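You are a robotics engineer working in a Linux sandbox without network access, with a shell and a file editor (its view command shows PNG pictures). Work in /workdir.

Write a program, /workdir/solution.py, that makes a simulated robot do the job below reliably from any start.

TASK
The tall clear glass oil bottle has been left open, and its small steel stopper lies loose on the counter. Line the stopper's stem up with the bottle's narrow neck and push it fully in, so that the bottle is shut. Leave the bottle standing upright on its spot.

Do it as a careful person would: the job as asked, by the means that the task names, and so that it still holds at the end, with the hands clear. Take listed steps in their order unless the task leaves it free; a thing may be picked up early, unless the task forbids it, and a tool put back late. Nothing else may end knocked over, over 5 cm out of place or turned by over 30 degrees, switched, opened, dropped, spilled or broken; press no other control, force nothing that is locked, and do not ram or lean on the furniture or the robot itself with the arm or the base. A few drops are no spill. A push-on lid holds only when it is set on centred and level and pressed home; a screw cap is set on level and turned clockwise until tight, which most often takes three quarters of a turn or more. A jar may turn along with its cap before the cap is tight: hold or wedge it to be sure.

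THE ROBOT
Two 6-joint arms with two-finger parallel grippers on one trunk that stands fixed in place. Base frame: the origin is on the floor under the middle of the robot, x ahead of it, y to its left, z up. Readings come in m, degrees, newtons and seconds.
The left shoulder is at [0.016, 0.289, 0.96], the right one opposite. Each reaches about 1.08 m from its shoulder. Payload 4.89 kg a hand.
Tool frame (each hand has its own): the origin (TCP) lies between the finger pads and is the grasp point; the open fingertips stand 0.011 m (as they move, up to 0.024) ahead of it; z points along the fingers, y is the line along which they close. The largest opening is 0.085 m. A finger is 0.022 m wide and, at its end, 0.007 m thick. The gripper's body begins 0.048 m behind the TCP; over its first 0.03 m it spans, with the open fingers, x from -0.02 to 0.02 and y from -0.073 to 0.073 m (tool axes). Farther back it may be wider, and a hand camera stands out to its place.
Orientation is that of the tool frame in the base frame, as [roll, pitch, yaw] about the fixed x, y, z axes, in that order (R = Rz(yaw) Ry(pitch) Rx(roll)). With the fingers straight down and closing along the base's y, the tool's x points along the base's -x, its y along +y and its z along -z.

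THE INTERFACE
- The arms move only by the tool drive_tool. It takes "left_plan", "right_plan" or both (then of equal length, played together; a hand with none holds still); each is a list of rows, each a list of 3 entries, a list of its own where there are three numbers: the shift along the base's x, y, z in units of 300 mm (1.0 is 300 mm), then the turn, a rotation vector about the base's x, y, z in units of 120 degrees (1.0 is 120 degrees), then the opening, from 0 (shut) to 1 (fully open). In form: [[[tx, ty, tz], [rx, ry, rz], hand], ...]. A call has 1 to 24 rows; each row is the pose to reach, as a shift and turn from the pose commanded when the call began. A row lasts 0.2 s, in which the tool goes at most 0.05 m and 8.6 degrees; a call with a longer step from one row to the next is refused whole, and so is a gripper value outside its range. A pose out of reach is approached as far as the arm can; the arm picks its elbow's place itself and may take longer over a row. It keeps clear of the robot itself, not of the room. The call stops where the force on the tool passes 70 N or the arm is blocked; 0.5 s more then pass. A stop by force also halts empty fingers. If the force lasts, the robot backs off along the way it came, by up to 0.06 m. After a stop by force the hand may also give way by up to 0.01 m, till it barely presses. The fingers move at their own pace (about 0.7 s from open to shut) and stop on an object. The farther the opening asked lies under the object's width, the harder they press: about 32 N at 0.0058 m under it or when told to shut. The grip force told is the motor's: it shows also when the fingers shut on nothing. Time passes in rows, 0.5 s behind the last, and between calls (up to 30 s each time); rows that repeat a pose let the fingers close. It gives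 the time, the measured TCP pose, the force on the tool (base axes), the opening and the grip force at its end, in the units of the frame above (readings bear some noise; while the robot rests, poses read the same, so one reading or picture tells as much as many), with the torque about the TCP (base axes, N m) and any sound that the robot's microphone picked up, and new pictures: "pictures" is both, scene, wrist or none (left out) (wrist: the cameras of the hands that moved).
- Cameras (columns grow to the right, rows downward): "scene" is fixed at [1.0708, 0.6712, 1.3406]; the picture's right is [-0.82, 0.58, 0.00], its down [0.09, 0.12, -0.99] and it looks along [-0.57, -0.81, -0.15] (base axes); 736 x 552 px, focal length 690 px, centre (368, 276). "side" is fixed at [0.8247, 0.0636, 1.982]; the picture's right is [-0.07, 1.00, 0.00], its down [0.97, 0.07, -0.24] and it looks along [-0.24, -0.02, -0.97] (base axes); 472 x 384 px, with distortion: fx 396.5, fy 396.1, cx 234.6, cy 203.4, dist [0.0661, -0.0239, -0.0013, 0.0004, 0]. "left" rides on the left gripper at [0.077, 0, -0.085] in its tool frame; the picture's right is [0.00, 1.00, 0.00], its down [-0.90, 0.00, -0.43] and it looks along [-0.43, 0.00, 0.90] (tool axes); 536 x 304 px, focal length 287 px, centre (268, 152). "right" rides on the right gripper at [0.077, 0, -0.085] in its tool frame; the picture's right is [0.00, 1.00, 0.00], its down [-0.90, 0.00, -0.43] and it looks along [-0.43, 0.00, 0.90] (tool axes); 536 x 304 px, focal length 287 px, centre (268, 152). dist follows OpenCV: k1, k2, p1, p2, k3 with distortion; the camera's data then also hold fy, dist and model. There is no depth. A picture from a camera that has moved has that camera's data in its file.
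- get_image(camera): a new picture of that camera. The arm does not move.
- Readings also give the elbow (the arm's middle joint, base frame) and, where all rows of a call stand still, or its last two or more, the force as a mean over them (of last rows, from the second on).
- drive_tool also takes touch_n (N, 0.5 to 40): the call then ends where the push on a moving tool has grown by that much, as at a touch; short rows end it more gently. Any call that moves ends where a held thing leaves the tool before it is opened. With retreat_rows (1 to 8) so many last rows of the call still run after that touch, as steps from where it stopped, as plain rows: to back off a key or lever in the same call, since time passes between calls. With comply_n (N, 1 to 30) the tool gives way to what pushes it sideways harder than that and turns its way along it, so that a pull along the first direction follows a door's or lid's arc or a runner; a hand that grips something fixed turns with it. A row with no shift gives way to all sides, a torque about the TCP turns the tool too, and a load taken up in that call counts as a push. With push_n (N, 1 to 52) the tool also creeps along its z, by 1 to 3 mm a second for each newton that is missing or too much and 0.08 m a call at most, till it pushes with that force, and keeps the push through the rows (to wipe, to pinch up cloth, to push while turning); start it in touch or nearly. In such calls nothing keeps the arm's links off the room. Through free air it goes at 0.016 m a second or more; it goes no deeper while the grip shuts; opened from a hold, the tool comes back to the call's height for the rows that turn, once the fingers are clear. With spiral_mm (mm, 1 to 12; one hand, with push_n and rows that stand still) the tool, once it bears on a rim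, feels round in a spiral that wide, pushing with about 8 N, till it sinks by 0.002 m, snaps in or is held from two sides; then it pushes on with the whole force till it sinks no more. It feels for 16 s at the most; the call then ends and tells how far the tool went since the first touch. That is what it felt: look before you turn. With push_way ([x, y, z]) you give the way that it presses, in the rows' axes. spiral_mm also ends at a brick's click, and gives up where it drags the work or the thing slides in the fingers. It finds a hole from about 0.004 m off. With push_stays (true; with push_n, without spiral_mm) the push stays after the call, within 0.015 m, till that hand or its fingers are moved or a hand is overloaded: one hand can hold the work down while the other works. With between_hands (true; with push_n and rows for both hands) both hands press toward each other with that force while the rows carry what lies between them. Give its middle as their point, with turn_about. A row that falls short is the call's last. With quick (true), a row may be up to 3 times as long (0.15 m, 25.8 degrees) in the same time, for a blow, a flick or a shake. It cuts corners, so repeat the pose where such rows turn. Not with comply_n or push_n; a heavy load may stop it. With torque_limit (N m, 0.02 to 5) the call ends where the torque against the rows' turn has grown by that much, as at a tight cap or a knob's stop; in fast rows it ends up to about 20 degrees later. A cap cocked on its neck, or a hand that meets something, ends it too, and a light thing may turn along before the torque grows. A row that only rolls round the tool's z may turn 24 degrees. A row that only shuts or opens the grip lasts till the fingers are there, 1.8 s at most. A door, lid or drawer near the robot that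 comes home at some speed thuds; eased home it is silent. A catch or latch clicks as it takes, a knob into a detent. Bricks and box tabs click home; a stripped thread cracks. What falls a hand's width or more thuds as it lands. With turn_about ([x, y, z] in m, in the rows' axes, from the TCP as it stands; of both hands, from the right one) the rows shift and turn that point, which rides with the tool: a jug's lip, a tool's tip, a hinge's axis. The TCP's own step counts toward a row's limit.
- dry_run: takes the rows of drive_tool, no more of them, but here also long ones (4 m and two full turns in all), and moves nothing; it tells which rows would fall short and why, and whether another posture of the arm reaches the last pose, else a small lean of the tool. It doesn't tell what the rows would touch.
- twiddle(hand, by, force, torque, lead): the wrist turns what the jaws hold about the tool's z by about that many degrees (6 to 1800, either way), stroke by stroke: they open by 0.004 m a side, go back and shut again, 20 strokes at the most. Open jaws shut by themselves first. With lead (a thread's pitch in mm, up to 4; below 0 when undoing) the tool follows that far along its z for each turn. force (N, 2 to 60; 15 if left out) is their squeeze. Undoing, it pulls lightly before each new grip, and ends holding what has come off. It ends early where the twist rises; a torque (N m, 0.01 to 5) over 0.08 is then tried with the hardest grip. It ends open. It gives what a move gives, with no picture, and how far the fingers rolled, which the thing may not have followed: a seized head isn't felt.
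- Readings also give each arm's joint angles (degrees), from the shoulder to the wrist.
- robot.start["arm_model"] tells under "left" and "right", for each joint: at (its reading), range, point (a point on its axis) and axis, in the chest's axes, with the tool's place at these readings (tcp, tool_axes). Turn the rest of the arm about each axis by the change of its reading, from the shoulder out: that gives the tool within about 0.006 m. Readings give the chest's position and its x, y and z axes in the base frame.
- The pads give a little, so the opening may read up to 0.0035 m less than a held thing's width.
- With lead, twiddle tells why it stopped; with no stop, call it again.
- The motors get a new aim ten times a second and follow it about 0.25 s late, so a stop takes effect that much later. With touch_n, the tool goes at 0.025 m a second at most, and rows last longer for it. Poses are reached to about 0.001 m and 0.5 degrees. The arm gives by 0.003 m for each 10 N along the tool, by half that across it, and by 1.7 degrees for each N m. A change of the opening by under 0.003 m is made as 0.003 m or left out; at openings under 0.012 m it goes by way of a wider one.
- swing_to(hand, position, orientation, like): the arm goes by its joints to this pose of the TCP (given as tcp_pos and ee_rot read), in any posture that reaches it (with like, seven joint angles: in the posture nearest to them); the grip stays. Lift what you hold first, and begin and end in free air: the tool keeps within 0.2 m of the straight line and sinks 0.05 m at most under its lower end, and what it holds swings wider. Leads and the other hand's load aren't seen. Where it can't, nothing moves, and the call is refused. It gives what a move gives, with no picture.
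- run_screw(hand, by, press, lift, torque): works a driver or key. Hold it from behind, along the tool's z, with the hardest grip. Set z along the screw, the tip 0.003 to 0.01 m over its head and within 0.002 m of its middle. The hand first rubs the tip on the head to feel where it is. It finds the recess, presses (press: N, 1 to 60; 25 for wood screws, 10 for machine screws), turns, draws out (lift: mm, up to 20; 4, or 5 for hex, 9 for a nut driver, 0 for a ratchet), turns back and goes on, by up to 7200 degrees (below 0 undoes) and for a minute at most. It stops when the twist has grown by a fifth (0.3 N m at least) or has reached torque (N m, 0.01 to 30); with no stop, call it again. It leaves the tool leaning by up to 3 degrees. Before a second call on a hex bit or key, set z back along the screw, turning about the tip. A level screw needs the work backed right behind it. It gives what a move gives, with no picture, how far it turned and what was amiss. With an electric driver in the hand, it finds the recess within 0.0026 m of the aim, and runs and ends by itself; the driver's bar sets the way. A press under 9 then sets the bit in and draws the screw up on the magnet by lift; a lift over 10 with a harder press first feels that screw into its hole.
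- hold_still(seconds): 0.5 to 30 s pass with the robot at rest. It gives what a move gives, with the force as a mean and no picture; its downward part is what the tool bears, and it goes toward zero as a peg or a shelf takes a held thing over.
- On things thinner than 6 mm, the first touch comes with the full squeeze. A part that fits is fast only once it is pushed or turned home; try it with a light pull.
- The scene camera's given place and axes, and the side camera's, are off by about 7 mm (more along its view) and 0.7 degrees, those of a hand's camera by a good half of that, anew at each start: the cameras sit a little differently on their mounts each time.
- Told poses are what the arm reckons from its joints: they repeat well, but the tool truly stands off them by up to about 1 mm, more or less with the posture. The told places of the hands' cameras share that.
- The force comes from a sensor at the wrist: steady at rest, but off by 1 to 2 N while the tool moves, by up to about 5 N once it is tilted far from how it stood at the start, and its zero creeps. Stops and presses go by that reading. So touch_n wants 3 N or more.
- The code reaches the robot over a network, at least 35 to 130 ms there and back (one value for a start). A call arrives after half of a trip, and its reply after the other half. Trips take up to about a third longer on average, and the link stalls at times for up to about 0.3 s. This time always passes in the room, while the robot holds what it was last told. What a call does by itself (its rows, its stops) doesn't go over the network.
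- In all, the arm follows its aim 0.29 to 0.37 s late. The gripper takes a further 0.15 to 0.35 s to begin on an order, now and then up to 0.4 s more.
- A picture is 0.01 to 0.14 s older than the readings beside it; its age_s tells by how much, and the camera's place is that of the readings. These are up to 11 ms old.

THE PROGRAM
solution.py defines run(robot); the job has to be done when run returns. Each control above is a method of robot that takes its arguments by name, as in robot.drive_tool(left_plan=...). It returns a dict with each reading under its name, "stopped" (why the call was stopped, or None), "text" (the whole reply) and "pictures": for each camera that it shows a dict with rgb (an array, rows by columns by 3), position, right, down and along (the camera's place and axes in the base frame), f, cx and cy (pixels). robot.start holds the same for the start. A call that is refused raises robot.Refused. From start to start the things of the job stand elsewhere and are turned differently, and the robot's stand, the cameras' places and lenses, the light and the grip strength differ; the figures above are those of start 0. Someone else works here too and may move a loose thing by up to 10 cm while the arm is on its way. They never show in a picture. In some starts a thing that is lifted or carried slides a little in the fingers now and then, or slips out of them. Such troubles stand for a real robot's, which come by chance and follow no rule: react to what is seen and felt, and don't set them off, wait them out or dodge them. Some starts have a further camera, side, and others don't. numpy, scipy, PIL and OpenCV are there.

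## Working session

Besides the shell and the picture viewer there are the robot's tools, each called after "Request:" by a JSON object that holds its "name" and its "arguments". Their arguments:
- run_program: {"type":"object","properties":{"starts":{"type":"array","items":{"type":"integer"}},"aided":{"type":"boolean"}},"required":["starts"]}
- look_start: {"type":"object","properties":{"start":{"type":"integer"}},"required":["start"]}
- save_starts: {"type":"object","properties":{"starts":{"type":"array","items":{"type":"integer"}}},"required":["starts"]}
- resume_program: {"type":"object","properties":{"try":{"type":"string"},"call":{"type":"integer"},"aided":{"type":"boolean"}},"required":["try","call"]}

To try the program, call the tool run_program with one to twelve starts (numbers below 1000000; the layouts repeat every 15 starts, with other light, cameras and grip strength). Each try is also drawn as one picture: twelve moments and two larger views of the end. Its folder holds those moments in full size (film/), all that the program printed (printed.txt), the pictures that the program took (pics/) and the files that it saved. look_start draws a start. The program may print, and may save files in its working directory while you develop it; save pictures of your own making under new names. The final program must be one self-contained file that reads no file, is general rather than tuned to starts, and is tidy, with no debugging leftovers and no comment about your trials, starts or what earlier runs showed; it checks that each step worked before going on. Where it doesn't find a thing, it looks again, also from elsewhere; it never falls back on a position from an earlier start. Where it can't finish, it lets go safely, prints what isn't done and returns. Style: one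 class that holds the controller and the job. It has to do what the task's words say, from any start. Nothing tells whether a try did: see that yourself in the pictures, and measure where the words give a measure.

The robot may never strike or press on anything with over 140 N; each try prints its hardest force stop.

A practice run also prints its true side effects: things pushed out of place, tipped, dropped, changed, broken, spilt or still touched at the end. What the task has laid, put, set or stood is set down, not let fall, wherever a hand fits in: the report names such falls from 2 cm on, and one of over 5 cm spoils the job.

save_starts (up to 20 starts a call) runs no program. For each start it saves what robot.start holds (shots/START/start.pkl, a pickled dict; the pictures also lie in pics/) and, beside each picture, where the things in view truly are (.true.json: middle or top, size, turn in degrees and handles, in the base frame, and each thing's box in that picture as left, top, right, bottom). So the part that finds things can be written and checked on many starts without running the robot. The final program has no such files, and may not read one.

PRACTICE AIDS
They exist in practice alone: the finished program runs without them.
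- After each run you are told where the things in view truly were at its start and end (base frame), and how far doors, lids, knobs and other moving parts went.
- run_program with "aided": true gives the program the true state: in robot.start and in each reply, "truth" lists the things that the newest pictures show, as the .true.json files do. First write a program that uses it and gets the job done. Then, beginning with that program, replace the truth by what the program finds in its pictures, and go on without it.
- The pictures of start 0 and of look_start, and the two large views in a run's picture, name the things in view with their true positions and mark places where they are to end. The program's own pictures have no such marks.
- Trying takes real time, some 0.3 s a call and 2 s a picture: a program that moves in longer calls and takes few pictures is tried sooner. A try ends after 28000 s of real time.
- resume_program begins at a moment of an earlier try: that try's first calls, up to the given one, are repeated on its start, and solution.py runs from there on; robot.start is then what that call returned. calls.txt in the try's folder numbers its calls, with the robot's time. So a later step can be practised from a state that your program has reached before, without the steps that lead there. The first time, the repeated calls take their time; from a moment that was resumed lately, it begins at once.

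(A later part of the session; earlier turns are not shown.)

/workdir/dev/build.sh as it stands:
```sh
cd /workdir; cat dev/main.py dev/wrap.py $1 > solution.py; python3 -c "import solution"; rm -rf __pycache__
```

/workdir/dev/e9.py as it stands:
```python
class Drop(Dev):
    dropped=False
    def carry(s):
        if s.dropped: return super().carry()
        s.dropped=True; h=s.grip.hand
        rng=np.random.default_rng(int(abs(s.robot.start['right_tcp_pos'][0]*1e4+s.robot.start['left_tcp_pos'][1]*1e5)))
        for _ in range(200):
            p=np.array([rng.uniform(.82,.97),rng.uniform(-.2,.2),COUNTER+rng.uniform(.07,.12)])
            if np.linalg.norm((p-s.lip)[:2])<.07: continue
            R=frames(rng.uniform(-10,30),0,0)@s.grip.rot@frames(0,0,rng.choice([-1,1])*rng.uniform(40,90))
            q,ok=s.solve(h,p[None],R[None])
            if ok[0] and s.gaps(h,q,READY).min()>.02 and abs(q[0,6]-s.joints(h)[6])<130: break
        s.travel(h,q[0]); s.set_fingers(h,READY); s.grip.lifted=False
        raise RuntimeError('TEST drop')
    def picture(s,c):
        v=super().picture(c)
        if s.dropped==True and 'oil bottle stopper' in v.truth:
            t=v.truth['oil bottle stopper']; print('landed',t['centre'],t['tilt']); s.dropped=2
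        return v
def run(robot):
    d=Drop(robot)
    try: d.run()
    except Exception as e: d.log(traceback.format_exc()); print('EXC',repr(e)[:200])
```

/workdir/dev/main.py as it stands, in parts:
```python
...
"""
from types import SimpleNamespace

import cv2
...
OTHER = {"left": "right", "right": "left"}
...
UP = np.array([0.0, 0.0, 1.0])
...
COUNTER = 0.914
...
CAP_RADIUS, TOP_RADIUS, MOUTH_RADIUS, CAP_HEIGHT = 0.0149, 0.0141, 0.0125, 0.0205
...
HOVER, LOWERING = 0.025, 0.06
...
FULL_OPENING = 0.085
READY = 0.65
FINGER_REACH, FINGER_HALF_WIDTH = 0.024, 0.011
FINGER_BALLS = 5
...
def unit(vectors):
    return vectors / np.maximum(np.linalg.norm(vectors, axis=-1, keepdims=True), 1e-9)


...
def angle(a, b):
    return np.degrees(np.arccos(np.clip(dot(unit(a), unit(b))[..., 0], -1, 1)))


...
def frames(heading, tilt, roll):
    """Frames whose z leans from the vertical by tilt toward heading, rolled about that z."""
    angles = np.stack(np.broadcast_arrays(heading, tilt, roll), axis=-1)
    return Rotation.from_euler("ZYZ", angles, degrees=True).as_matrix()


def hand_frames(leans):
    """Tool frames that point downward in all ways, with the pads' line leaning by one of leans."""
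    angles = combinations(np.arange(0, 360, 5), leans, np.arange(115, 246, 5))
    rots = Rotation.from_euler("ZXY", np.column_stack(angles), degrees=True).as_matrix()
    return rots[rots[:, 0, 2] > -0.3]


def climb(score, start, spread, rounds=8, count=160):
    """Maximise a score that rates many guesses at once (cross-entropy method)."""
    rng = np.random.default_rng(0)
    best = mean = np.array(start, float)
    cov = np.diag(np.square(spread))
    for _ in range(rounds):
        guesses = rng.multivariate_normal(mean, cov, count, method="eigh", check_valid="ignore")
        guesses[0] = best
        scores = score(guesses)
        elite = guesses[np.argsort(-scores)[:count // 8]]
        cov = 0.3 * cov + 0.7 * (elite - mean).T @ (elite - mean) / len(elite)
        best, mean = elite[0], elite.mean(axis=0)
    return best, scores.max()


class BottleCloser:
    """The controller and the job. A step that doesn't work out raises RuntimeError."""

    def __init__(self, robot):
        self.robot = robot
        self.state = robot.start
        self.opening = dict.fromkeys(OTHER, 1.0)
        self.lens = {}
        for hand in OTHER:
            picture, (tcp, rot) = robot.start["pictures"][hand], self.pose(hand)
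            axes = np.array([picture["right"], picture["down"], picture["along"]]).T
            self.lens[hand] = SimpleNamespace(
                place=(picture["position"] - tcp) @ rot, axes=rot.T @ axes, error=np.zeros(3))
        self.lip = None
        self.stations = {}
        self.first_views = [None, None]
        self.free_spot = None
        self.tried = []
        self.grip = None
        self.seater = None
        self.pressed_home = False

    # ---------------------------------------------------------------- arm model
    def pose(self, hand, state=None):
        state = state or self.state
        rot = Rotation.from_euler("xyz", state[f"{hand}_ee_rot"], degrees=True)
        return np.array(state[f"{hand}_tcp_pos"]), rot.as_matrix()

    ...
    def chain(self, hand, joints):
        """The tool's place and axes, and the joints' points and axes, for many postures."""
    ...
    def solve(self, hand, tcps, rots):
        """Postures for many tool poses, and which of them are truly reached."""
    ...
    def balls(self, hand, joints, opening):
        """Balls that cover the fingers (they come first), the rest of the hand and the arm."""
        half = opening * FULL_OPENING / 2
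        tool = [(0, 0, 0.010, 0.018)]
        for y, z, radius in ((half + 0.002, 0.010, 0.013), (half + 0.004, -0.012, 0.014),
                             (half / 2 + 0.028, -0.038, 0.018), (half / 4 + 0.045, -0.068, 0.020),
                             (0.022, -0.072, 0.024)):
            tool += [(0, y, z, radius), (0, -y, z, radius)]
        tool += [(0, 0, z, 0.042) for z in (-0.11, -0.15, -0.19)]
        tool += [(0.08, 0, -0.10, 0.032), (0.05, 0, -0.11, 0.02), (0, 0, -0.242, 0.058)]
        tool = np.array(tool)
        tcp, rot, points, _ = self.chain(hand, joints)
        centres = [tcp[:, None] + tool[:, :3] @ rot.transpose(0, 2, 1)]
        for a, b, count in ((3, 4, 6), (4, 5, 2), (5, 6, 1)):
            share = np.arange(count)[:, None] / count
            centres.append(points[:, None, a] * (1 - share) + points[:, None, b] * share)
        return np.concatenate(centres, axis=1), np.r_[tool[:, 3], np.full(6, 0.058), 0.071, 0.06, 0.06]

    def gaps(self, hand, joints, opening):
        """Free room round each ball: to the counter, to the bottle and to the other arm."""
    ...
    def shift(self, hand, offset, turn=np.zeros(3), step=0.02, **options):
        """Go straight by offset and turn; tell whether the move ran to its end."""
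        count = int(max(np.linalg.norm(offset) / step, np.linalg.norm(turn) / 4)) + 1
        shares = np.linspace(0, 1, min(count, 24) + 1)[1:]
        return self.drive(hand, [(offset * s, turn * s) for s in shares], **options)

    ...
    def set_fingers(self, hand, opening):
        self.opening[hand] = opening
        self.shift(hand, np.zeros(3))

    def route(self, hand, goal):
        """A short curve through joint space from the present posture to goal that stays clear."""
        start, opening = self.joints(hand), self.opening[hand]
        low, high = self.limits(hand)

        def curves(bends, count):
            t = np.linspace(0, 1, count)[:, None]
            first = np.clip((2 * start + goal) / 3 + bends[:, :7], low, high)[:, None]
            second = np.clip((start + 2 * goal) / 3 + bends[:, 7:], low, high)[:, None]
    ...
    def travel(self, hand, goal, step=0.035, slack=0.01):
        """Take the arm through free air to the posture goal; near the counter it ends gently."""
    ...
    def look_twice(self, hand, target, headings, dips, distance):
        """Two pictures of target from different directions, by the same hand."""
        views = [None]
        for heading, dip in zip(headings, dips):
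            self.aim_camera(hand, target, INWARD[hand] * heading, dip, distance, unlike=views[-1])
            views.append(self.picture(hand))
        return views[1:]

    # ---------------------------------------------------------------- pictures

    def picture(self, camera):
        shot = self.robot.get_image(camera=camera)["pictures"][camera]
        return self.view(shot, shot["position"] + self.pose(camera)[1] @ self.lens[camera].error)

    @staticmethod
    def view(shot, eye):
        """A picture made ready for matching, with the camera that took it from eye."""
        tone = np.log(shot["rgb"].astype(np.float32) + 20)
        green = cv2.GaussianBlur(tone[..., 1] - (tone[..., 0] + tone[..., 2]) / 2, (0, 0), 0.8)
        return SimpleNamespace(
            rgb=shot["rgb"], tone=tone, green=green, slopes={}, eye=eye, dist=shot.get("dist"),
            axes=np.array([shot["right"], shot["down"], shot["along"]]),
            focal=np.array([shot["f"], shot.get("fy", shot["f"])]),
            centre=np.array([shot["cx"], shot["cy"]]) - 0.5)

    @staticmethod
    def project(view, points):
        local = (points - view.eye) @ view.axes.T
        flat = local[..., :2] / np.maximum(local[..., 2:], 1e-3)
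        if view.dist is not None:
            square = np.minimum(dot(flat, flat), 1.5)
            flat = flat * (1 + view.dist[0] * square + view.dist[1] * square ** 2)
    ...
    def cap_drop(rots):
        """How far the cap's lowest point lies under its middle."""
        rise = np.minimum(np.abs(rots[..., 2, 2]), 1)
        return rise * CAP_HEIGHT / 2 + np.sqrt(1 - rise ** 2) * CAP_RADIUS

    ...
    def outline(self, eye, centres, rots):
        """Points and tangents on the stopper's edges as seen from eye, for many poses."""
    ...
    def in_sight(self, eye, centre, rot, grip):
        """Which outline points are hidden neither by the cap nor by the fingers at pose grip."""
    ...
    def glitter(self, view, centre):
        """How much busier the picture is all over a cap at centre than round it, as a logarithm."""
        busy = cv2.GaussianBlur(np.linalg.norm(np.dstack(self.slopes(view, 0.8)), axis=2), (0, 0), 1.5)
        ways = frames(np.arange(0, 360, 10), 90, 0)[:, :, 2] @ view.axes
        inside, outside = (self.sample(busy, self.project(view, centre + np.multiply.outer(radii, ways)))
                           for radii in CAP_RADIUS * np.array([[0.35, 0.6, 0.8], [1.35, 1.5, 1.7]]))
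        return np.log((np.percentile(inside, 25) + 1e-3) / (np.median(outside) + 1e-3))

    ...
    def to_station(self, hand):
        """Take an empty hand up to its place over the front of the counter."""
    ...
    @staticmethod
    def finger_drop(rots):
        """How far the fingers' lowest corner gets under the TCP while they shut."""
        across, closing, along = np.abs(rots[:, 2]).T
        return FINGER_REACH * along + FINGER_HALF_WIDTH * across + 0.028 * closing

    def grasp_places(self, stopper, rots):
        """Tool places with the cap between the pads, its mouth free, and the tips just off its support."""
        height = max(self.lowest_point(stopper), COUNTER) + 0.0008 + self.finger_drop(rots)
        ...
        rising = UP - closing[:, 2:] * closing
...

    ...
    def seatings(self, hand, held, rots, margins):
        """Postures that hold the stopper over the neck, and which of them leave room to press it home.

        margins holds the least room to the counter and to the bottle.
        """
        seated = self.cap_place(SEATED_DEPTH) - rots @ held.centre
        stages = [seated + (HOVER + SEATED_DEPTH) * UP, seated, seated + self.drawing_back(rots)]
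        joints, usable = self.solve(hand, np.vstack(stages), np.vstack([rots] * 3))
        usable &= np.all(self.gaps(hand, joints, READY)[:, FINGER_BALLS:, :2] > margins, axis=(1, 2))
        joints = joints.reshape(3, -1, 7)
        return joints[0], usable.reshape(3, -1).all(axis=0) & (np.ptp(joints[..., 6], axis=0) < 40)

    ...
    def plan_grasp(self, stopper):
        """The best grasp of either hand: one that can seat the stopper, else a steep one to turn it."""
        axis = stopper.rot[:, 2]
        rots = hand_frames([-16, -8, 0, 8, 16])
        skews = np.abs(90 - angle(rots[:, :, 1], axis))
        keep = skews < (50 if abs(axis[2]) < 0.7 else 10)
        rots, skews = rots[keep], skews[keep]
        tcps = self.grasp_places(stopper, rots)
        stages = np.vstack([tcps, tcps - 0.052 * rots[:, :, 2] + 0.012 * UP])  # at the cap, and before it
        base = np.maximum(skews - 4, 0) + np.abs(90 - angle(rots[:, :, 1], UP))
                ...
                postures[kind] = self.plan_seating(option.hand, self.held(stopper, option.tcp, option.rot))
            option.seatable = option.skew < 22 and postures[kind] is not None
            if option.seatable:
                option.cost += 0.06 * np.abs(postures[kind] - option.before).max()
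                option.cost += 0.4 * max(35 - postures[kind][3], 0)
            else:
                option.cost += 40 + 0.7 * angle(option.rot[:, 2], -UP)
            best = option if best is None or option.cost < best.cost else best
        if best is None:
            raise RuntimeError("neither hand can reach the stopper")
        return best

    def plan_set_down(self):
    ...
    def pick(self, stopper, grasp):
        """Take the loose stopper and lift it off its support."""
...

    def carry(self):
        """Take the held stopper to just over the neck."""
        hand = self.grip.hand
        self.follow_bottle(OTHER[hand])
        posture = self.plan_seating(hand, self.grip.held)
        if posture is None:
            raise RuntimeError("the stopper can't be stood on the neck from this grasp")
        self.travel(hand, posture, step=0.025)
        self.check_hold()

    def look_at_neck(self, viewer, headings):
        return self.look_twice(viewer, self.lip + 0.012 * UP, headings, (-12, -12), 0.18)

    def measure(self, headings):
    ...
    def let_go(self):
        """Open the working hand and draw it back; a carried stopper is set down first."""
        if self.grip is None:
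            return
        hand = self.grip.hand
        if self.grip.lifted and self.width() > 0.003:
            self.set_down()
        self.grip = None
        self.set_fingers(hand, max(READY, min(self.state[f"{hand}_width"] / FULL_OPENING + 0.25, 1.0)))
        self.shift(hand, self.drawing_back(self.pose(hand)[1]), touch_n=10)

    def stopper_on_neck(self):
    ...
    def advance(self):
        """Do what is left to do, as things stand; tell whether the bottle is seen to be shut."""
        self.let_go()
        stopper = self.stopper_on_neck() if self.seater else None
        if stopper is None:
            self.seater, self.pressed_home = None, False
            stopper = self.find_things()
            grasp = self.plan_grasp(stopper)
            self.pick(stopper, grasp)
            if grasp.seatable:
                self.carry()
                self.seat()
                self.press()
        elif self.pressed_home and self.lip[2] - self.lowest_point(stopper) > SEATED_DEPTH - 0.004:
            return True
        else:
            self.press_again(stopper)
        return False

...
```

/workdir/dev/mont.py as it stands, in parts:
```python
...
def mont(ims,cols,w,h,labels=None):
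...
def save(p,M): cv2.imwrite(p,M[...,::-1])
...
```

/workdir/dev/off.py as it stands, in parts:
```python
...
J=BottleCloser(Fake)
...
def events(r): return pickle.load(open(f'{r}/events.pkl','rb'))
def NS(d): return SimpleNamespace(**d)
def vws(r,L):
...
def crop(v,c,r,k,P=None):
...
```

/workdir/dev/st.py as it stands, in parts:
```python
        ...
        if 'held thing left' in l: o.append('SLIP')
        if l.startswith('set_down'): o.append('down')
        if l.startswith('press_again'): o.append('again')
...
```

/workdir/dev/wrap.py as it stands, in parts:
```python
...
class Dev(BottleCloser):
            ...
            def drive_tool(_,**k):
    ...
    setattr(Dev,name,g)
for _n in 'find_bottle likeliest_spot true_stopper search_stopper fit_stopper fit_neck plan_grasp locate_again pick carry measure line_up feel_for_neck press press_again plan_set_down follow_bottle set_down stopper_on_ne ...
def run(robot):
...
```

View /workdir/dev/z.png

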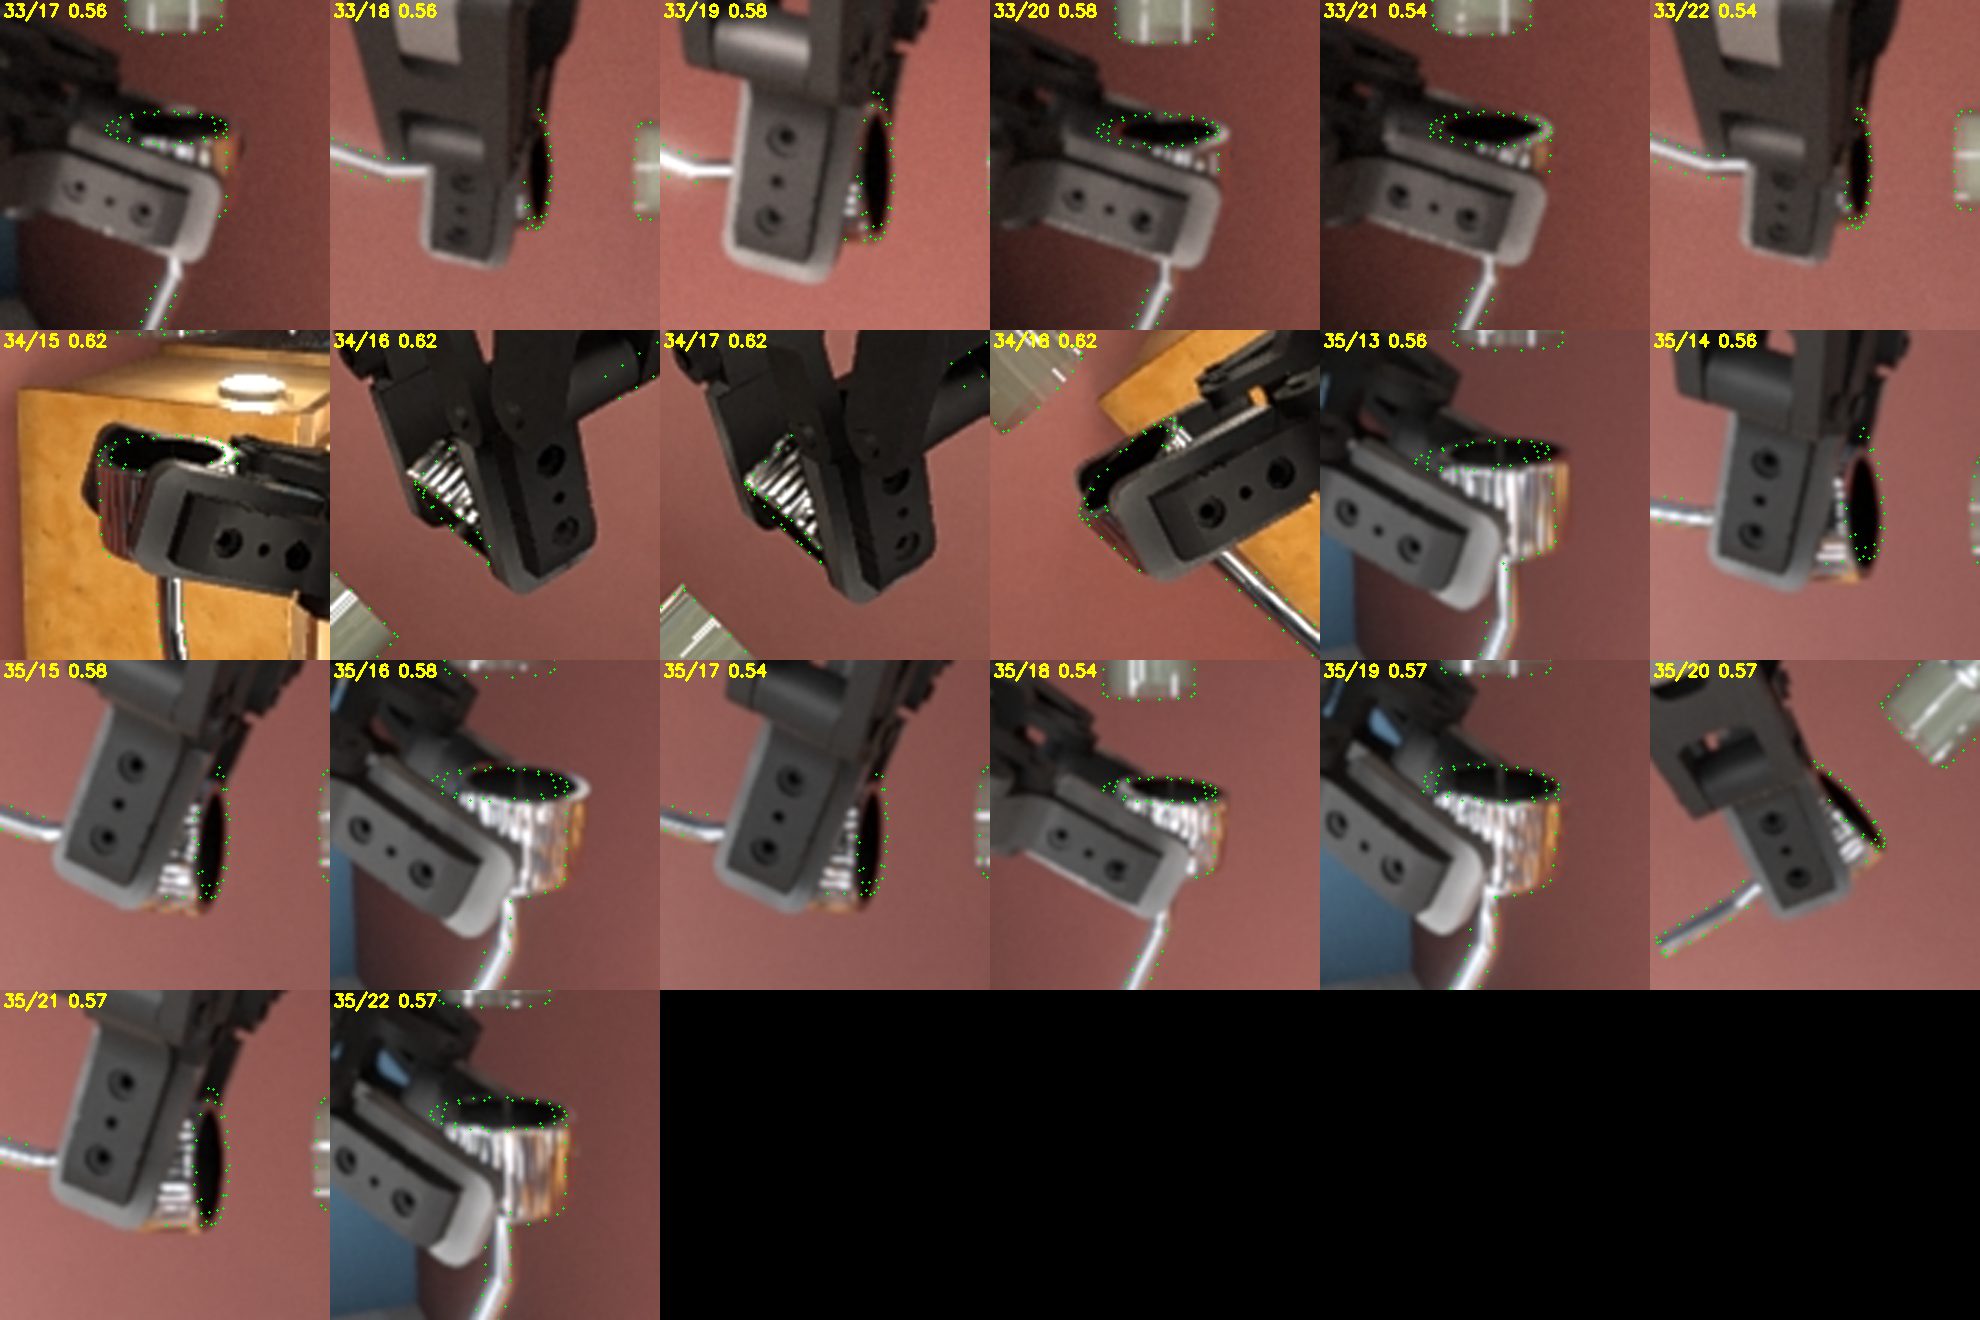

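```bash
cd /workdir; cat > dev/t_on.py <<'EOF'
from off import *
ims=[];L=[]
for r in sorted(sum([glob.glob(p) for p in sys.argv[1:]],[])):
    ev=events(r)
    for i,(name,a,res) in enumerate(ev):
        if name=='stopper_on_neck':
            _,(V,fits,_),_=ev[i-1]; st=NS(max(fits,key=lambda f:f['score']))
            for v in vws(r,V):
                P=J.outline(v.eye,st.centre[None],st.rot[None])[0][0][J.in_sight(v.eye,st.centre,st.rot,None)]
                ims.append(crop(v,st.centre+.01*UP,60,2.5,P)); L.append(f'{r[-3:]} {st.score:.2f} g{J.glitter(v,st.centre):.1f}')
save('dev/z.png',mont(ims,4,300,300,L))
EOF
python3 dev/t_on.py runs/027_start44 runs/027_start42 runs/026_start38 runs/026_start39
```

```text
(no output)
```

View /workdir/dev/z.png

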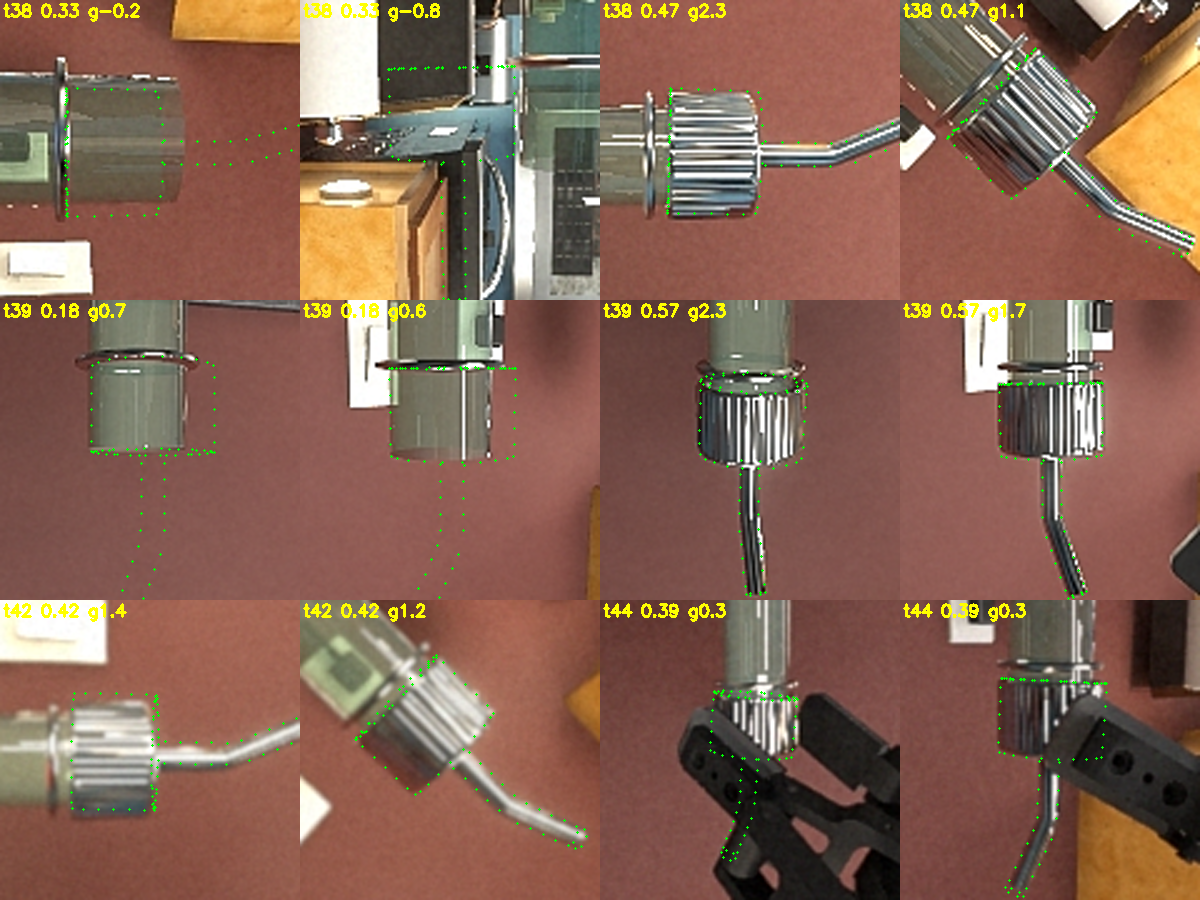

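```bash
cd /workdir; grep -B4 -A8 "^press " runs/027_start44/log.txt | cut -c1-230; grep -h -A3 "^press " runs/02[2-7]_*/log.txt | grep "touch_n': 10" | grep -c stopped;  grep -h -A3 "^press " runs/02[2-7]_*/log.txt | grep "touch_n': 10" | wc -l; grep -B8 "pick RAISED" runs/027_start44/log.txt runs/027_start52/log.txt | cut -c1-250 | grep -v "fit_st\|pic "
```

```text
 drive left 6 {'touch_n': 4} 205.8 [0.8819, 0.0771, 1.1936] [179.9, 59.7, 134.8] F [1.5, -3.7, -0.5] w 0.0293  
feel_for_neck (0.0011 8) -> True  [0.1s]
 drive left 12 {'touch_n': 22.0} 209.1 [0.881, 0.0775, 1.1836] [179.7, 59.7, 134.6] F [0.6, -3.5, 1.7] w 0.0293 stopped in row 12 (left hand): the force on the tool changed by as muc snap
 drive left 1  210.0 [0.8814, 0.0775, 1.1835] [-179.9, 59.6, 135.1] F [1.0, -4.0, 2.8] w 0.0293  
press () -> None  [0.0s]
 drive left 1  211.4 [0.884, 0.0768, 1.1804] [-179.9, 59.4, 135.5] F [6.1, -6.1, -2.3] w 0.0547  
 drive left 4 {'touch_n': 10} 212.7 [0.8807, 0.0803, 1.1839] [179.7, 59.2, 135.6] F [1.8, -3.6, -0.4] w 0.0552 stopped in row 2 (left hand): the force on the tool changed by as much 
 drive right 2  214.0 [0.7276, 0.0546, 1.1925] [179.1, 76.3, -175.9] F [0.3, -1.0, 1.4] w 0.0853  
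pic 24 right [0.6342 0.0452 1.1406] [0.9757 0.082  0.2032] [([0.891, 0.068, 1.048], 17.0, 0), ([0.891, 0.068, 1.197], 58.0, 0)]
 drive right 10  217.6 [0.8262, -0.0229, 1.2028] [-177.9, 76.5, -123.3] F [-0.9, 0.2, 0.9] w 0.0853  
pic 25 right [ 0.7735 -0.1009  1.1504] [0.5656 0.7981 0.2075] [([0.891, 0.068, 1.048], 17.0, 0), ([0.891, 0.068, 1.197], 58.0, 0)]
true_stopper ((v24 v25) ({centre=[0.8894 0.0661 1.176 ] rot=z[-0.008 -0.085  0.996] score=0.386} {centre=[0.8894 0.0661 1.176 ] rot=z[-0.008 -0.084  0.996] score=0.3486} {centre=[0.8895 0.066  1.176 ] rot=z[-0.01  -0.085  0.996] s
stopper_on_neck () -> None  [2.8s]
2
40
runs/027_start44/log.txt- drive right 3 {'touch_n': 10} 116.8 [1.0193, -0.1405, 0.9934] [158.2, -42.8, 85.4] F [-0.3, 1.0, 0.3] w 0.0853  
runs/027_start44/log.txt-locate_again (right {centre=[ 1.0492 -0.1107  0.9282] rot=z[-0.342  0.94   0.002] score=0.4329}) -> {centre=[ 1.0489 -0.1095  0.9294] rot=z[-0.406  0.913  0.05 ] score=0.6054}  [0.2s]
runs/027_start44/log.txt- drive right 13 {'touch_n': 5} 120.6 [1.0392, -0.1116, 0.9514] [158.1, -42.8, 85.5] F [-0.5, 0.8, 0.4] w 0.0853 stopped in row 13 (right hand): the force on the tool changed by as mu 
runs/027_start44/log.txt- drive right 1  121.5 [1.0393, -0.1119, 0.9532] [158.0, -42.8, 85.5] F [-0.8, 0.8, 0.3] w 0.0853  
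runs/027_start44/log.txt- drive right 1  124.2 [1.0393, -0.1119, 0.9533] [158.0, -42.8, 85.5] F [-0.6, 0.9, 0.2] w 0.0349  
runs/027_start44/log.txt- drive right 3  125.5 [1.0392, -0.1119, 0.9831] [158.0, -42.8, 85.5] F [-1.0, 0.3, 0.2] w 0.0349  
runs/027_start44/log.txt:pick RAISED the fingers don't hold the stopper by its cap
--
runs/027_start52/log.txt- drive left 1  86.3 [0.6545, 0.2096, 1.3007] [-179.5, 24.4, 142.6] F [0.8, -0.6, 1.7] w 0.0851  
runs/027_start52/log.txt- drive right 24  92.0 [0.9378, -0.1997, 0.9998] [-166.2, 19.6, 165.3] F [-0.9, 1.5, 0.0] w 0.0553  
runs/027_start52/log.txt- drive right 2  93.2 [0.9402, -0.2019, 1.0039] [-171.8, 20.7, 153.1] F [-0.7, 1.2, -0.2] w 0.0553  
runs/027_start52/log.txt- drive right 3 {'touch_n': 10} 94.6 [0.9412, -0.2058, 1.006] [-180.0, 20.3, 135.1] F [-0.6, 1.3, -0.1] w 0.0553  
runs/027_start52/log.txt-locate_again (right {centre=[ 0.9531 -0.2174  0.9346] rot=z[ 0.676 -0.728  0.113] score=0.4803}) -> {centre=[ 0.9555 -0.2209  0.93  ] rot=z[ 0.665 -0.737  0.118] score=0.5433}  [0.2s]
runs/027_start52/log.txt- drive right 14 {'touch_n': 5} 98.1 [0.9529, -0.2192, 0.9547] [179.8, 19.7, 135.1] F [-1.8, 1.1, 1.5] w 0.0553 stopped in row 13 (right hand): the force on the tool changed by as mu 
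runs/027_start52/log.txt:pick RAISED the hand met something on its way to the stopper
--
runs/027_start52/log.txt- drive right 3 {'touch_n': 10} 143.8 [0.9456, -0.2243, 1.0113] [171.8, 5.0, 134.3] F [-0.6, 0.2, 0.2] w 0.0553  
runs/027_start52/log.txt-locate_again (right {centre=[ 0.953  -0.2179  0.9341] rot=z[ 0.687 -0.715  0.13 ] score=0.4685}) -> {centre=[ 0.9562 -0.2204  0.9305] rot=z[ 0.662 -0.727  0.183] score=0.5862}  [0.2s]
runs/027_start52/log.txt- drive right 14 {'touch_n': 5} 147.7 [0.9564, -0.224, 0.9494] [171.7, 4.9, 134.3] F [-1.2, -0.3, 1.8] w 0.0553 stopped in row 14 (right hand): the force on the tool changed by as mu 
runs/027_start52/log.txt- drive right 1  148.7 [0.9564, -0.2241, 0.9514] [171.8, 4.9, 134.3] F [-0.4, 0.3, 0.3] w 0.0553  
runs/027_start52/log.txt- drive right 1  150.8 [0.9566, -0.2234, 0.9534] [171.9, 4.9, 134.3] F [0.1, 0.9, 4.0] w 0.0344  
runs/027_start52/log.txt- drive right 3  152.2 [0.9557, -0.2238, 0.9811] [172.2, 4.8, 134.4] F [-0.5, 0.1, 0.3] w 0.0344  
runs/027_start52/log.txt:pick RAISED the fingers don't hold the stopper by its cap
```

```bash
cd /workdir; grep -n "^[0-9]* 20[5-9]\.\|^[0-9]* 21[0-2]\." runs/027_start44/calls.txt; cat > solution.py <<'EOF'
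def run(robot):
    def show(r): print(r['time'],r['left_tcp_pos'],r['left_ee_rot'],r['left_ft_force'],r['left_torque'],r['left_width'],r['left_joint angles'],r['stopped'],r.get('heard'))
    show(robot.start)
    show(robot.hold_still(seconds=0.5))
    show(robot.drive_tool(left_plan=[[[0,0,0],[0,0,0],0.65]]))
    for _ in range(3): show(robot.hold_still(seconds=0.5))
EOF
```

```text
92:92 205.8 s drive_tool
93:93 209.1 s drive_tool
94:94 210.0 s drive_tool
95:95 211.4 s drive_tool
96:96 212.7 s drive_tool
```

Request:
{"name": "resume_program", "arguments": {"try": "027_start44", "call": 94, "aided": true}}

```text
start 44: the program ran to its end; ended at 216 s after 5 calls; force stops 0; side effects: none; picture: runs/028_start44/film.png
truly, at the start (base frame, m): glass oil bottle middle [0.891, 0.068, 1.048], turned 17.0 degrees
truly, at the end (base frame, m): glass oil bottle middle [0.891, 0.068, 1.048], turned 17.0 degrees; oil bottle stopper middle [0.891, 0.068, 1.197], turned 57.0 degrees; cooling rack middle [1.105, 0.114, 0.923], turned -89.0 degrees; cutlery drawer middle [0.915, 0.07, 0.743], slid to 0.0 (shut 0.0, open 0.42); kitchen scale middle [1.085, -0.23, 0.923], turned -90.0 degrees
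truly, parts that move: cutlery drawer slides from 0 (shut) to 420 (open) mm: 0 at the start, 0 to 0 on the way, 0 at the end; kitchen scale tare button slides from 0 (shut) to 2 (open) mm: -0 at the start, -0 to -0 on the way, -0 at the end; pantry drawer slides from 0 (shut) to 420 (open) mm: 0 at the start, 0 to 0 on the way, 0 at the end
210.0 [0.8817, 0.0778, 1.1835] [-179.9, 59.6, 135.1] [1.0, -4.0, 2.8] [0.16, 0.43, 0.14] 0.0293 [5.1, 35.1, 0.0, 66.8, 154.5, 56.4, -22.9] None None
211.1 [0.8817, 0.0776, 1.1835] [-179.7, 59.6, 135.2] [1.1, -4.1, 3.0] [0.11, 0.44, 0.14] 0.0293 [5.1, 35.1, 0.0, 66.8, 154.5, 56.3, -22.8] None None
212.4 [0.884, 0.0765, 1.1803] [-179.7, 59.4, 135.6] [6.1, -5.9, -0.9] [0.29, 0.31, 0.32] 0.0547 [5.3, 35.5, 0.0, 66.5, 154.6, 56.8, -22.6] None None
213.5 [0.884, 0.0765, 1.1803] [-179.8, 59.4, 135.6] [6.0, -6.1, -1.1] [0.29, 0.3, 0.33] 0.0547 [5.3, 35.5, 0.0, 66.5, 154.6, 56.9, -22.6] None None
214.5 [0.884, 0.0765, 1.1804] [-179.8, 59.4, 135.6] [6.1, -6.1, -1.0] [0.29, 0.32, 0.33] 0.0547 [5.3, 35.5, 0.0, 66.5, 154.6, 56.9, -22.6] None None
215.6 [0.884, 0.0765, 1.1803] [-179.8, 59.4, 135.6] [6.1, -5.8, -1.0] [0.27, 0.31, 0.3] 0.0547 [5.3, 35.5, 0.0, 66.5, 154.6, 56.9, -22.6] None None
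```

```bash
cd /workdir; cat > solution.py <<'EOF'
def run(robot):
    def show(r): print(r['left_ft_force'],r['right_ft_force'],r['right_tcp_pos'])
    show(robot.hold_still(seconds=0.5))
    show(robot.drive_tool(left_plan=[[[0,0,0],[0,0,0],0.65]]))
    show(robot.drive_tool(right_plan=[[[-.1,0,0],[0,0,0],1]]))
EOF
```

```text
(no output)
```

Request:
{"name": "resume_program", "arguments": {"try": "027_start44", "call": 94, "aided": true}}

```text
start 44: the program ran to its end; ended at 213 s after 3 calls; force stops 0; side effects: none; picture: runs/029_start44/film.png
truly, at the start (base frame, m): glass oil bottle middle [0.891, 0.068, 1.048], turned 17.0 degrees
truly, at the end (base frame, m): glass oil bottle middle [0.891, 0.068, 1.048], turned 17.0 degrees; oil bottle stopper middle [0.891, 0.068, 1.197], turned 57.0 degrees; cooling rack middle [1.105, 0.114, 0.923], turned -89.0 degrees; kitchen scale middle [1.085, -0.23, 0.923], turned -90.0 degrees
[1.1, -4.1, 3.0] [0.1, -1.0, 1.6] [0.7862, 0.0393, 1.2036]
[6.1, -5.9, -0.9] [-4.7, 1.5, 2.4] [0.7844, 0.0411, 1.2048]
[1.5, -3.1, -0.7] [0.3, -0.2, 1.4] [0.7561, 0.0394, 1.2037]
```

```bash
cd /workdir; python3 - <<'EOF'
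s=open('dev/main.py').read()
def rep(a,b):
    global s
    assert s.count(a)==1,(a,s.count(a))
    s=s.replace(a,b)
rep("half = opening * FULL_OPENING / 2\n","half = max(opening * FULL_OPENING / 2, CAP_RADIUS)\n")
rep('''        return self.look_twice(viewer, self.lip + 0.012 * UP, headings, (-12, -12), 0.18)
''','''        """Two close side views of the neck; the viewer then makes room for the other hand."""
        views = self.look_twice(viewer, self.lip + 0.012 * UP, headings, (-12, -12), 0.18)
        self.draw_back(viewer)
        return views
''')
rep('''        self.shift(hand, self.drawing_back(self.pose(hand)[1]), touch_n=10)
''','''        self.draw_back(hand)
''')
rep('''    @staticmethod
    def drawing_back(rots):
        """The shift that takes open fingers off the stopper: backward, but never down."""
        return np.maximum(-0.07 * rots[..., 2], [-1, -1, 0])

''','')
rep('''    def route(self, hand, goal):''','''    @staticmethod
    def way_back(rots):
        """The shift that takes the fingers off what is before them: backward, but never down."""
        return np.maximum(-0.07 * rots[..., 2], [-1, -1, 0])

    def draw_back(self, hand):
        if not self.shift(hand, self.way_back(self.pose(hand)[1]), touch_n=10):
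            raise RuntimeError(f"the {hand} hand met something as it drew back")

    def route(self, hand, goal):''')
rep("self.drawing_back(rots)","self.way_back(rots)")
open('dev/main.py','w').write(s)
EOF
python3 dev/t_view.py | cut -d'|' -f2 | sort | uniq -c
cat > dev/z.py <<'EOF'
from off import *
for r in ('runs/027_start46','runs/025_start29'):
    ev=events(r); st=NS([x for n,a,x in ev if n=='search_stopper'][1]); J.lip=[x for n,a,x in ev if n=='find_bottle'][1][0]
    print(r,(st.centre-J.lip)*1e3,st.rot[:,2])
    J.state=dict(J.state)
    for h in OTHER: J.state[h+'_joint angles']=[20,0,0,80,100,90,0]
    rots=hand_frames([-16,-8,0,8,16]); sk=np.abs(90-angle(rots[:,:,1],st.rot[:,2]))
    tcps=J.grasp_places(st,rots)
    for h in OTHER:
        q,ok=J.solve(h,tcps,rots)
        for op in (.65,.45):
            g=J.gaps(h,q,op); g[:,:5,0]=1; sup,b=g[...,0].min(1),g[...,1].min(1)
            for lim in (22,50):
                m=ok&(sup>.007)&(sk<lim); i=np.where(m,b,-9).argmax(); print(h,op,lim,round(b[i]*1e3,1),g[i,:,1].argmin(),rots[i,:,2],round(sk[i]))
EOF
python3 dev/z.py
```

```text
runs/027_start46 [ -48.62   -3.   -248.4 ] [-0.06  0.91 -0.42]
left 0.65 22 -11.9 2 [ 0.32  0.01 -0.95] 20
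left 0.65 50 1.3 0 [ 0.27  0.17 -0.95] 40
left 0.45 22 -7.6 2 [ 0.32  0.01 -0.95] 20
left 0.45 50 1.1 1 [ 0.27  0.17 -0.95] 40
right 0.65 22 -12.0 2 [ 0.32  0.01 -0.95] 20
right 0.65 50 1.3 0 [ 0.27  0.17 -0.95] 40
right 0.45 22 -7.7 2 [ 0.32  0.01 -0.95] 20
right 0.45 50 1.3 0 [ 0.18  0.23 -0.96] 43
runs/025_start29 [  65.09   -5.54 -255.28] [-0.32 -0.95 -0.05]
left 0.65 22 -7.4 5 [-0.04 -0.91 -0.41] 22
left 0.65 50 -7.4 5 [-0.04 -0.91 -0.41] 22
left 0.45 22 -2.9 3 [-0.04 -0.91 -0.41] 9
left 0.45 50 -2.9 3 [-0.04 -0.91 -0.41] 9
right 0.65 22 -6.0 6 [ 0.17  0.86 -0.48] 2
right 0.65 50 -6.0 6 [ 0.17  0.86 -0.48] 2
right 0.45 22 1.9 6 [ 0.1   0.9  -0.42] 8
right 0.45 50 1.9 6 [ 0.1   0.9  -0.42] 8Traceback (most recent call last):
  File "/workdir/dev/t_view.py", line 21, in <module>
    for v in K.look_at_neck(OTHER[g.hand],H):
             ~~~~~~~~~~~~~~^^^^^^^^^^^^^^^^^
  File "/workdir/dev/main.py", line 882, in look_at_neck
    self.draw_back(viewer)
    ~~~~~~~~~~~~~~^^^^^^^^
  File "/workdir/dev/main.py", line 234, in draw_back
    if not self.shift(hand, self.way_back(self.pose(hand)[1]), touch_n=10):
           ~~~~~~~~~~^^^^^^^^^^^^^^^^^^^^^^^^^^^^^^^^^^^^^^^^^^^^^^^^^^^^^
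  File "/workdir/dev/main.py", line 216, in shift
    return self.drive(hand, [(offset * s, turn * s) for s in shares], **options)
           ~~~~~~~~~~^^^^^^^^^^^^^^^^^^^^^^^^^^^^^^^^^^^^^^^^^^^^^^^^^^^^^^^^^^^
  File "/workdir/dev/main.py", line 209, in drive
    self.state = self.robot.drive_tool(**{f"{hand}_plan": plan}, **options)
                 ^^^^^^^^^^^^^^^^^^^^^
AttributeError: type object 'Fake' has no attribute 'drive_tool'
```

```bash
cd /workdir; cp dev/main.py dev/main_v4.py; python3 - <<'EOF'
s=open('dev/main.py').read()
def rep(a,b):
    global s
    assert s.count(a)==1,(a,s.count(a))
    s=s.replace(a,b)
rep('''    def finger_drop(rots):
        """How far the fingers' lowest corner gets under the TCP while they shut."""
        across, closing, along = np.abs(rots[:, 2]).T
        return FINGER_REACH * along + FINGER_HALF_WIDTH * across + 0.028 * closing
''','''    def finger_drop(rots, spread=0.028):
        """How far the fingers' lowest corner gets under the TCP while they shut from spread a side."""
        across, closing, along = np.abs(rots[:, 2]).T
        return FINGER_REACH * along + FINGER_HALF_WIDTH * across + spread * closing
''')
rep('''        if best is None:
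            raise RuntimeError("neither hand can reach the stopper")
        return best
''','''        return best

    def plan_nudge(self, stopper):
        """A stroke of the shut fingers, past the bottle's side, that pushes the stopper away from it."""
        offset = (stopper.centre - self.lip) * [1, 1, 0]
        rots = hand_frames([-45, -30, 0, 30, 45])[::3]
        middles = self.lip + unit(offset) * max(np.linalg.norm(offset), 0.052) - 0.012 * rots[:, :, 2]
        middles[:, 2] = COUNTER + 0.004 + self.finger_drop(rots, 0.007)
        options = []
        for hand, sense in itertools.product(OTHER, (1, -1)):
            way = sense * np.cross(UP, unit(offset))
            run_up = 0.04 + 0.035 * max(-way @ stopper.rot[:, 2], 0)
            stages = [middles - run_up * way + LOWERING * UP] + [middles + s * way for s in (-run_up, 0, 0.06)]
            joints, usable = self.solve(hand, np.vstack(stages), np.vstack([rots] * 4))
            gaps = self.gaps(hand, joints, 0)[:, FINGER_BALLS:, :2].min(axis=(1, 2))
            joints, room = joints.reshape(4, -1, 7), np.where(usable, gaps, 0).reshape(4, -1).min(axis=0)
            usable = (room > 0.008) & (np.ptp(joints[..., 6], axis=0) < 40)
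            cost = np.linalg.norm(stages[-1] - self.free_spot, axis=1) - 5 * np.minimum(room, 0.025)
            for i in np.flatnonzero(usable):
                options.append(SimpleNamespace(hand=hand, before=joints[0, i], stroke=(run_up + 0.06) * way,
                                               cost=cost[i]))
        if np.linalg.norm(offset) > 0.12 or not options:
            raise RuntimeError("neither hand can reach the stopper")
        return min(options, key=lambda option: option.cost)
''')
rep("from types import SimpleNamespace\n","import itertools\nfrom types import SimpleNamespace\n")
rep('''    def carry(self):
''','''    def nudge(self, stopper):
        """Push a stopper that lies too near the bottle to be taken out into the open."""
        plan = self.plan_nudge(stopper)
        self.to_station(OTHER[plan.hand])
        self.set_fingers(plan.hand, 0.0)
        self.travel(plan.hand, plan.before)
        if self.shift(plan.hand, -LOWERING * UP, step=0.004, touch_n=4):
            self.shift(plan.hand, plan.stroke, step=0.005, touch_n=4)
        self.shift(plan.hand, LOWERING * UP, touch_n=10)

    def carry(self):
''')
rep('''            self.pick(stopper, grasp)
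            if grasp.seatable:
''','''            if grasp is None:
                self.nudge(stopper)
                return False
            self.pick(stopper, grasp)
            if grasp.seatable:
''')
rep('''"""The best grasp of either hand: one that can seat the stopper, else a steep one to turn it."""''',
    '''"""The best grasp of either hand, if any: one that can seat the stopper, else a steep one to turn it."""''')
open('dev/main.py','w').write(s)
EOF
cat > dev/t_nudge.py <<'EOF'
from off import *
J.state=dict(J.state)
for h in OTHER: J.state[h+'_joint angles']=[20,0,0,80,100,90,0]
rng=np.random.default_rng(1)
for b in ((.89,.12),(.95,.02)):
  J.lip=np.r_[b,1.182]; J.free_spot=np.array([.88,-.08,.924])
  for d in (.047,.07):
    o=[]
    for a in range(0,360,45):
        R=frames(a+rng.uniform(-90,90),115,90); st=SimpleNamespace(centre=np.array([b[0]+d*np.cos(np.radians(a)),b[1]+d*np.sin(np.radians(a)),COUNTER+J.cap_drop(R)]),rot=R)
        if J.plan_grasp(st): o.append(f'{a}:G'); continue
        t=time.time()
        try:
            p=J.plan_nudge(st); R=J.chain(p.hand,p.before[None])[1][0]; o.append(f'{a}:{p.hand[0]}({np.degrees(np.arctan2(p.stroke[1],p.stroke[0])):.0f}|{np.degrees(np.arctan2(R[1,2],R[0,2])):.0f},{np.degrees(np.arcsin(-R[2,2])):.0f})')
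        except RuntimeError: o.append(f'{a}:NONE')
    print(b,d,*o,round(time.time()-t,1),flush=True)
EOF
OMP_NUM_THREADS=1 python3 dev/t_nudge.py
```

```text
(0.89, 0.12) 0.047 0:NONE 45:l(-45|-83,52) 90:l(180|-75,55) 135:l(-135|-45,60) 180:l(-90|37,52) 225:l(-45|45,30) 270:r(-180|43,52) 315:r(-135|57,42) 2.0
(0.89, 0.12) 0.07 0:NONE 45:G 90:G 135:G 180:G 225:G 270:G 315:G 14.8
(0.95, 0.02) 0.047 0:NONE 45:NONE 90:l(180|-48,52) 135:l(-135|-35,55) 180:l(-90|10,55) 225:r(-45|60,55) 270:r(-180|75,30) 315:NONE 2.3
(0.95, 0.02) 0.07 0:NONE 45:l(-45|-52,40) 90:G 135:G 180:G 225:G 270:G 315:r(-135|47,42) 2.3
```

```bash
cd /workdir; python3 - <<'EOF'
s=open('dev/main.py').read()
def rep(a,b):
    global s
    assert s.count(a)==1,(a,s.count(a))
    s=s.replace(a,b)
rep("rots = hand_frames([-45, -30, 0, 30, 45])[::3]","rots = hand_frames([-40, 0, 40])")
open('dev/main.py','w').write(s)
w=open('dev/wrap.py').read().replace("plan_grasp locate_again","plan_grasp plan_nudge nudge locate_again"); open('dev/wrap.py','w').write(w)
t=open('dev/st.py').read().replace("        if l.startswith('set_down')","        if l.startswith('nudge'): o.append('nudge')\n        if l.startswith('set_down')"); open('dev/st.py','w').write(t)
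e=open('dev/e9.py').read()
a=e.index("        for _ in range(200):"); b=e.index("        s.travel(h,q[0])")
e=e[:a]+'''        for _ in range(400):
            hd=rng.uniform(-80,80); R=frames(hd,90+rng.uniform(30,45),0)@frames(0,0,180+rng.choice([-1,1])*rng.uniform(50,90))
            p=s.lip*[1,1,0]-rng.uniform(.053,.058)*frames(hd,90,0)[:,2]+(COUNTER+rng.uniform(.055,.07))*UP
            q,ok=s.solve(h,p[None],R[None]); g=s.gaps(h,q,READY)
            if ok[0] and g.min()>.001 and g[0,5:].min()>.01: break
'''+e[b:]
e=e.replace("s.travel(h,q[0]);","s.travel(h,q[0],step=.02);")
open('dev/e13.py','w').write(e)
EOF
sh dev/build.sh dev/e13.py
```

```text
(no output)
```

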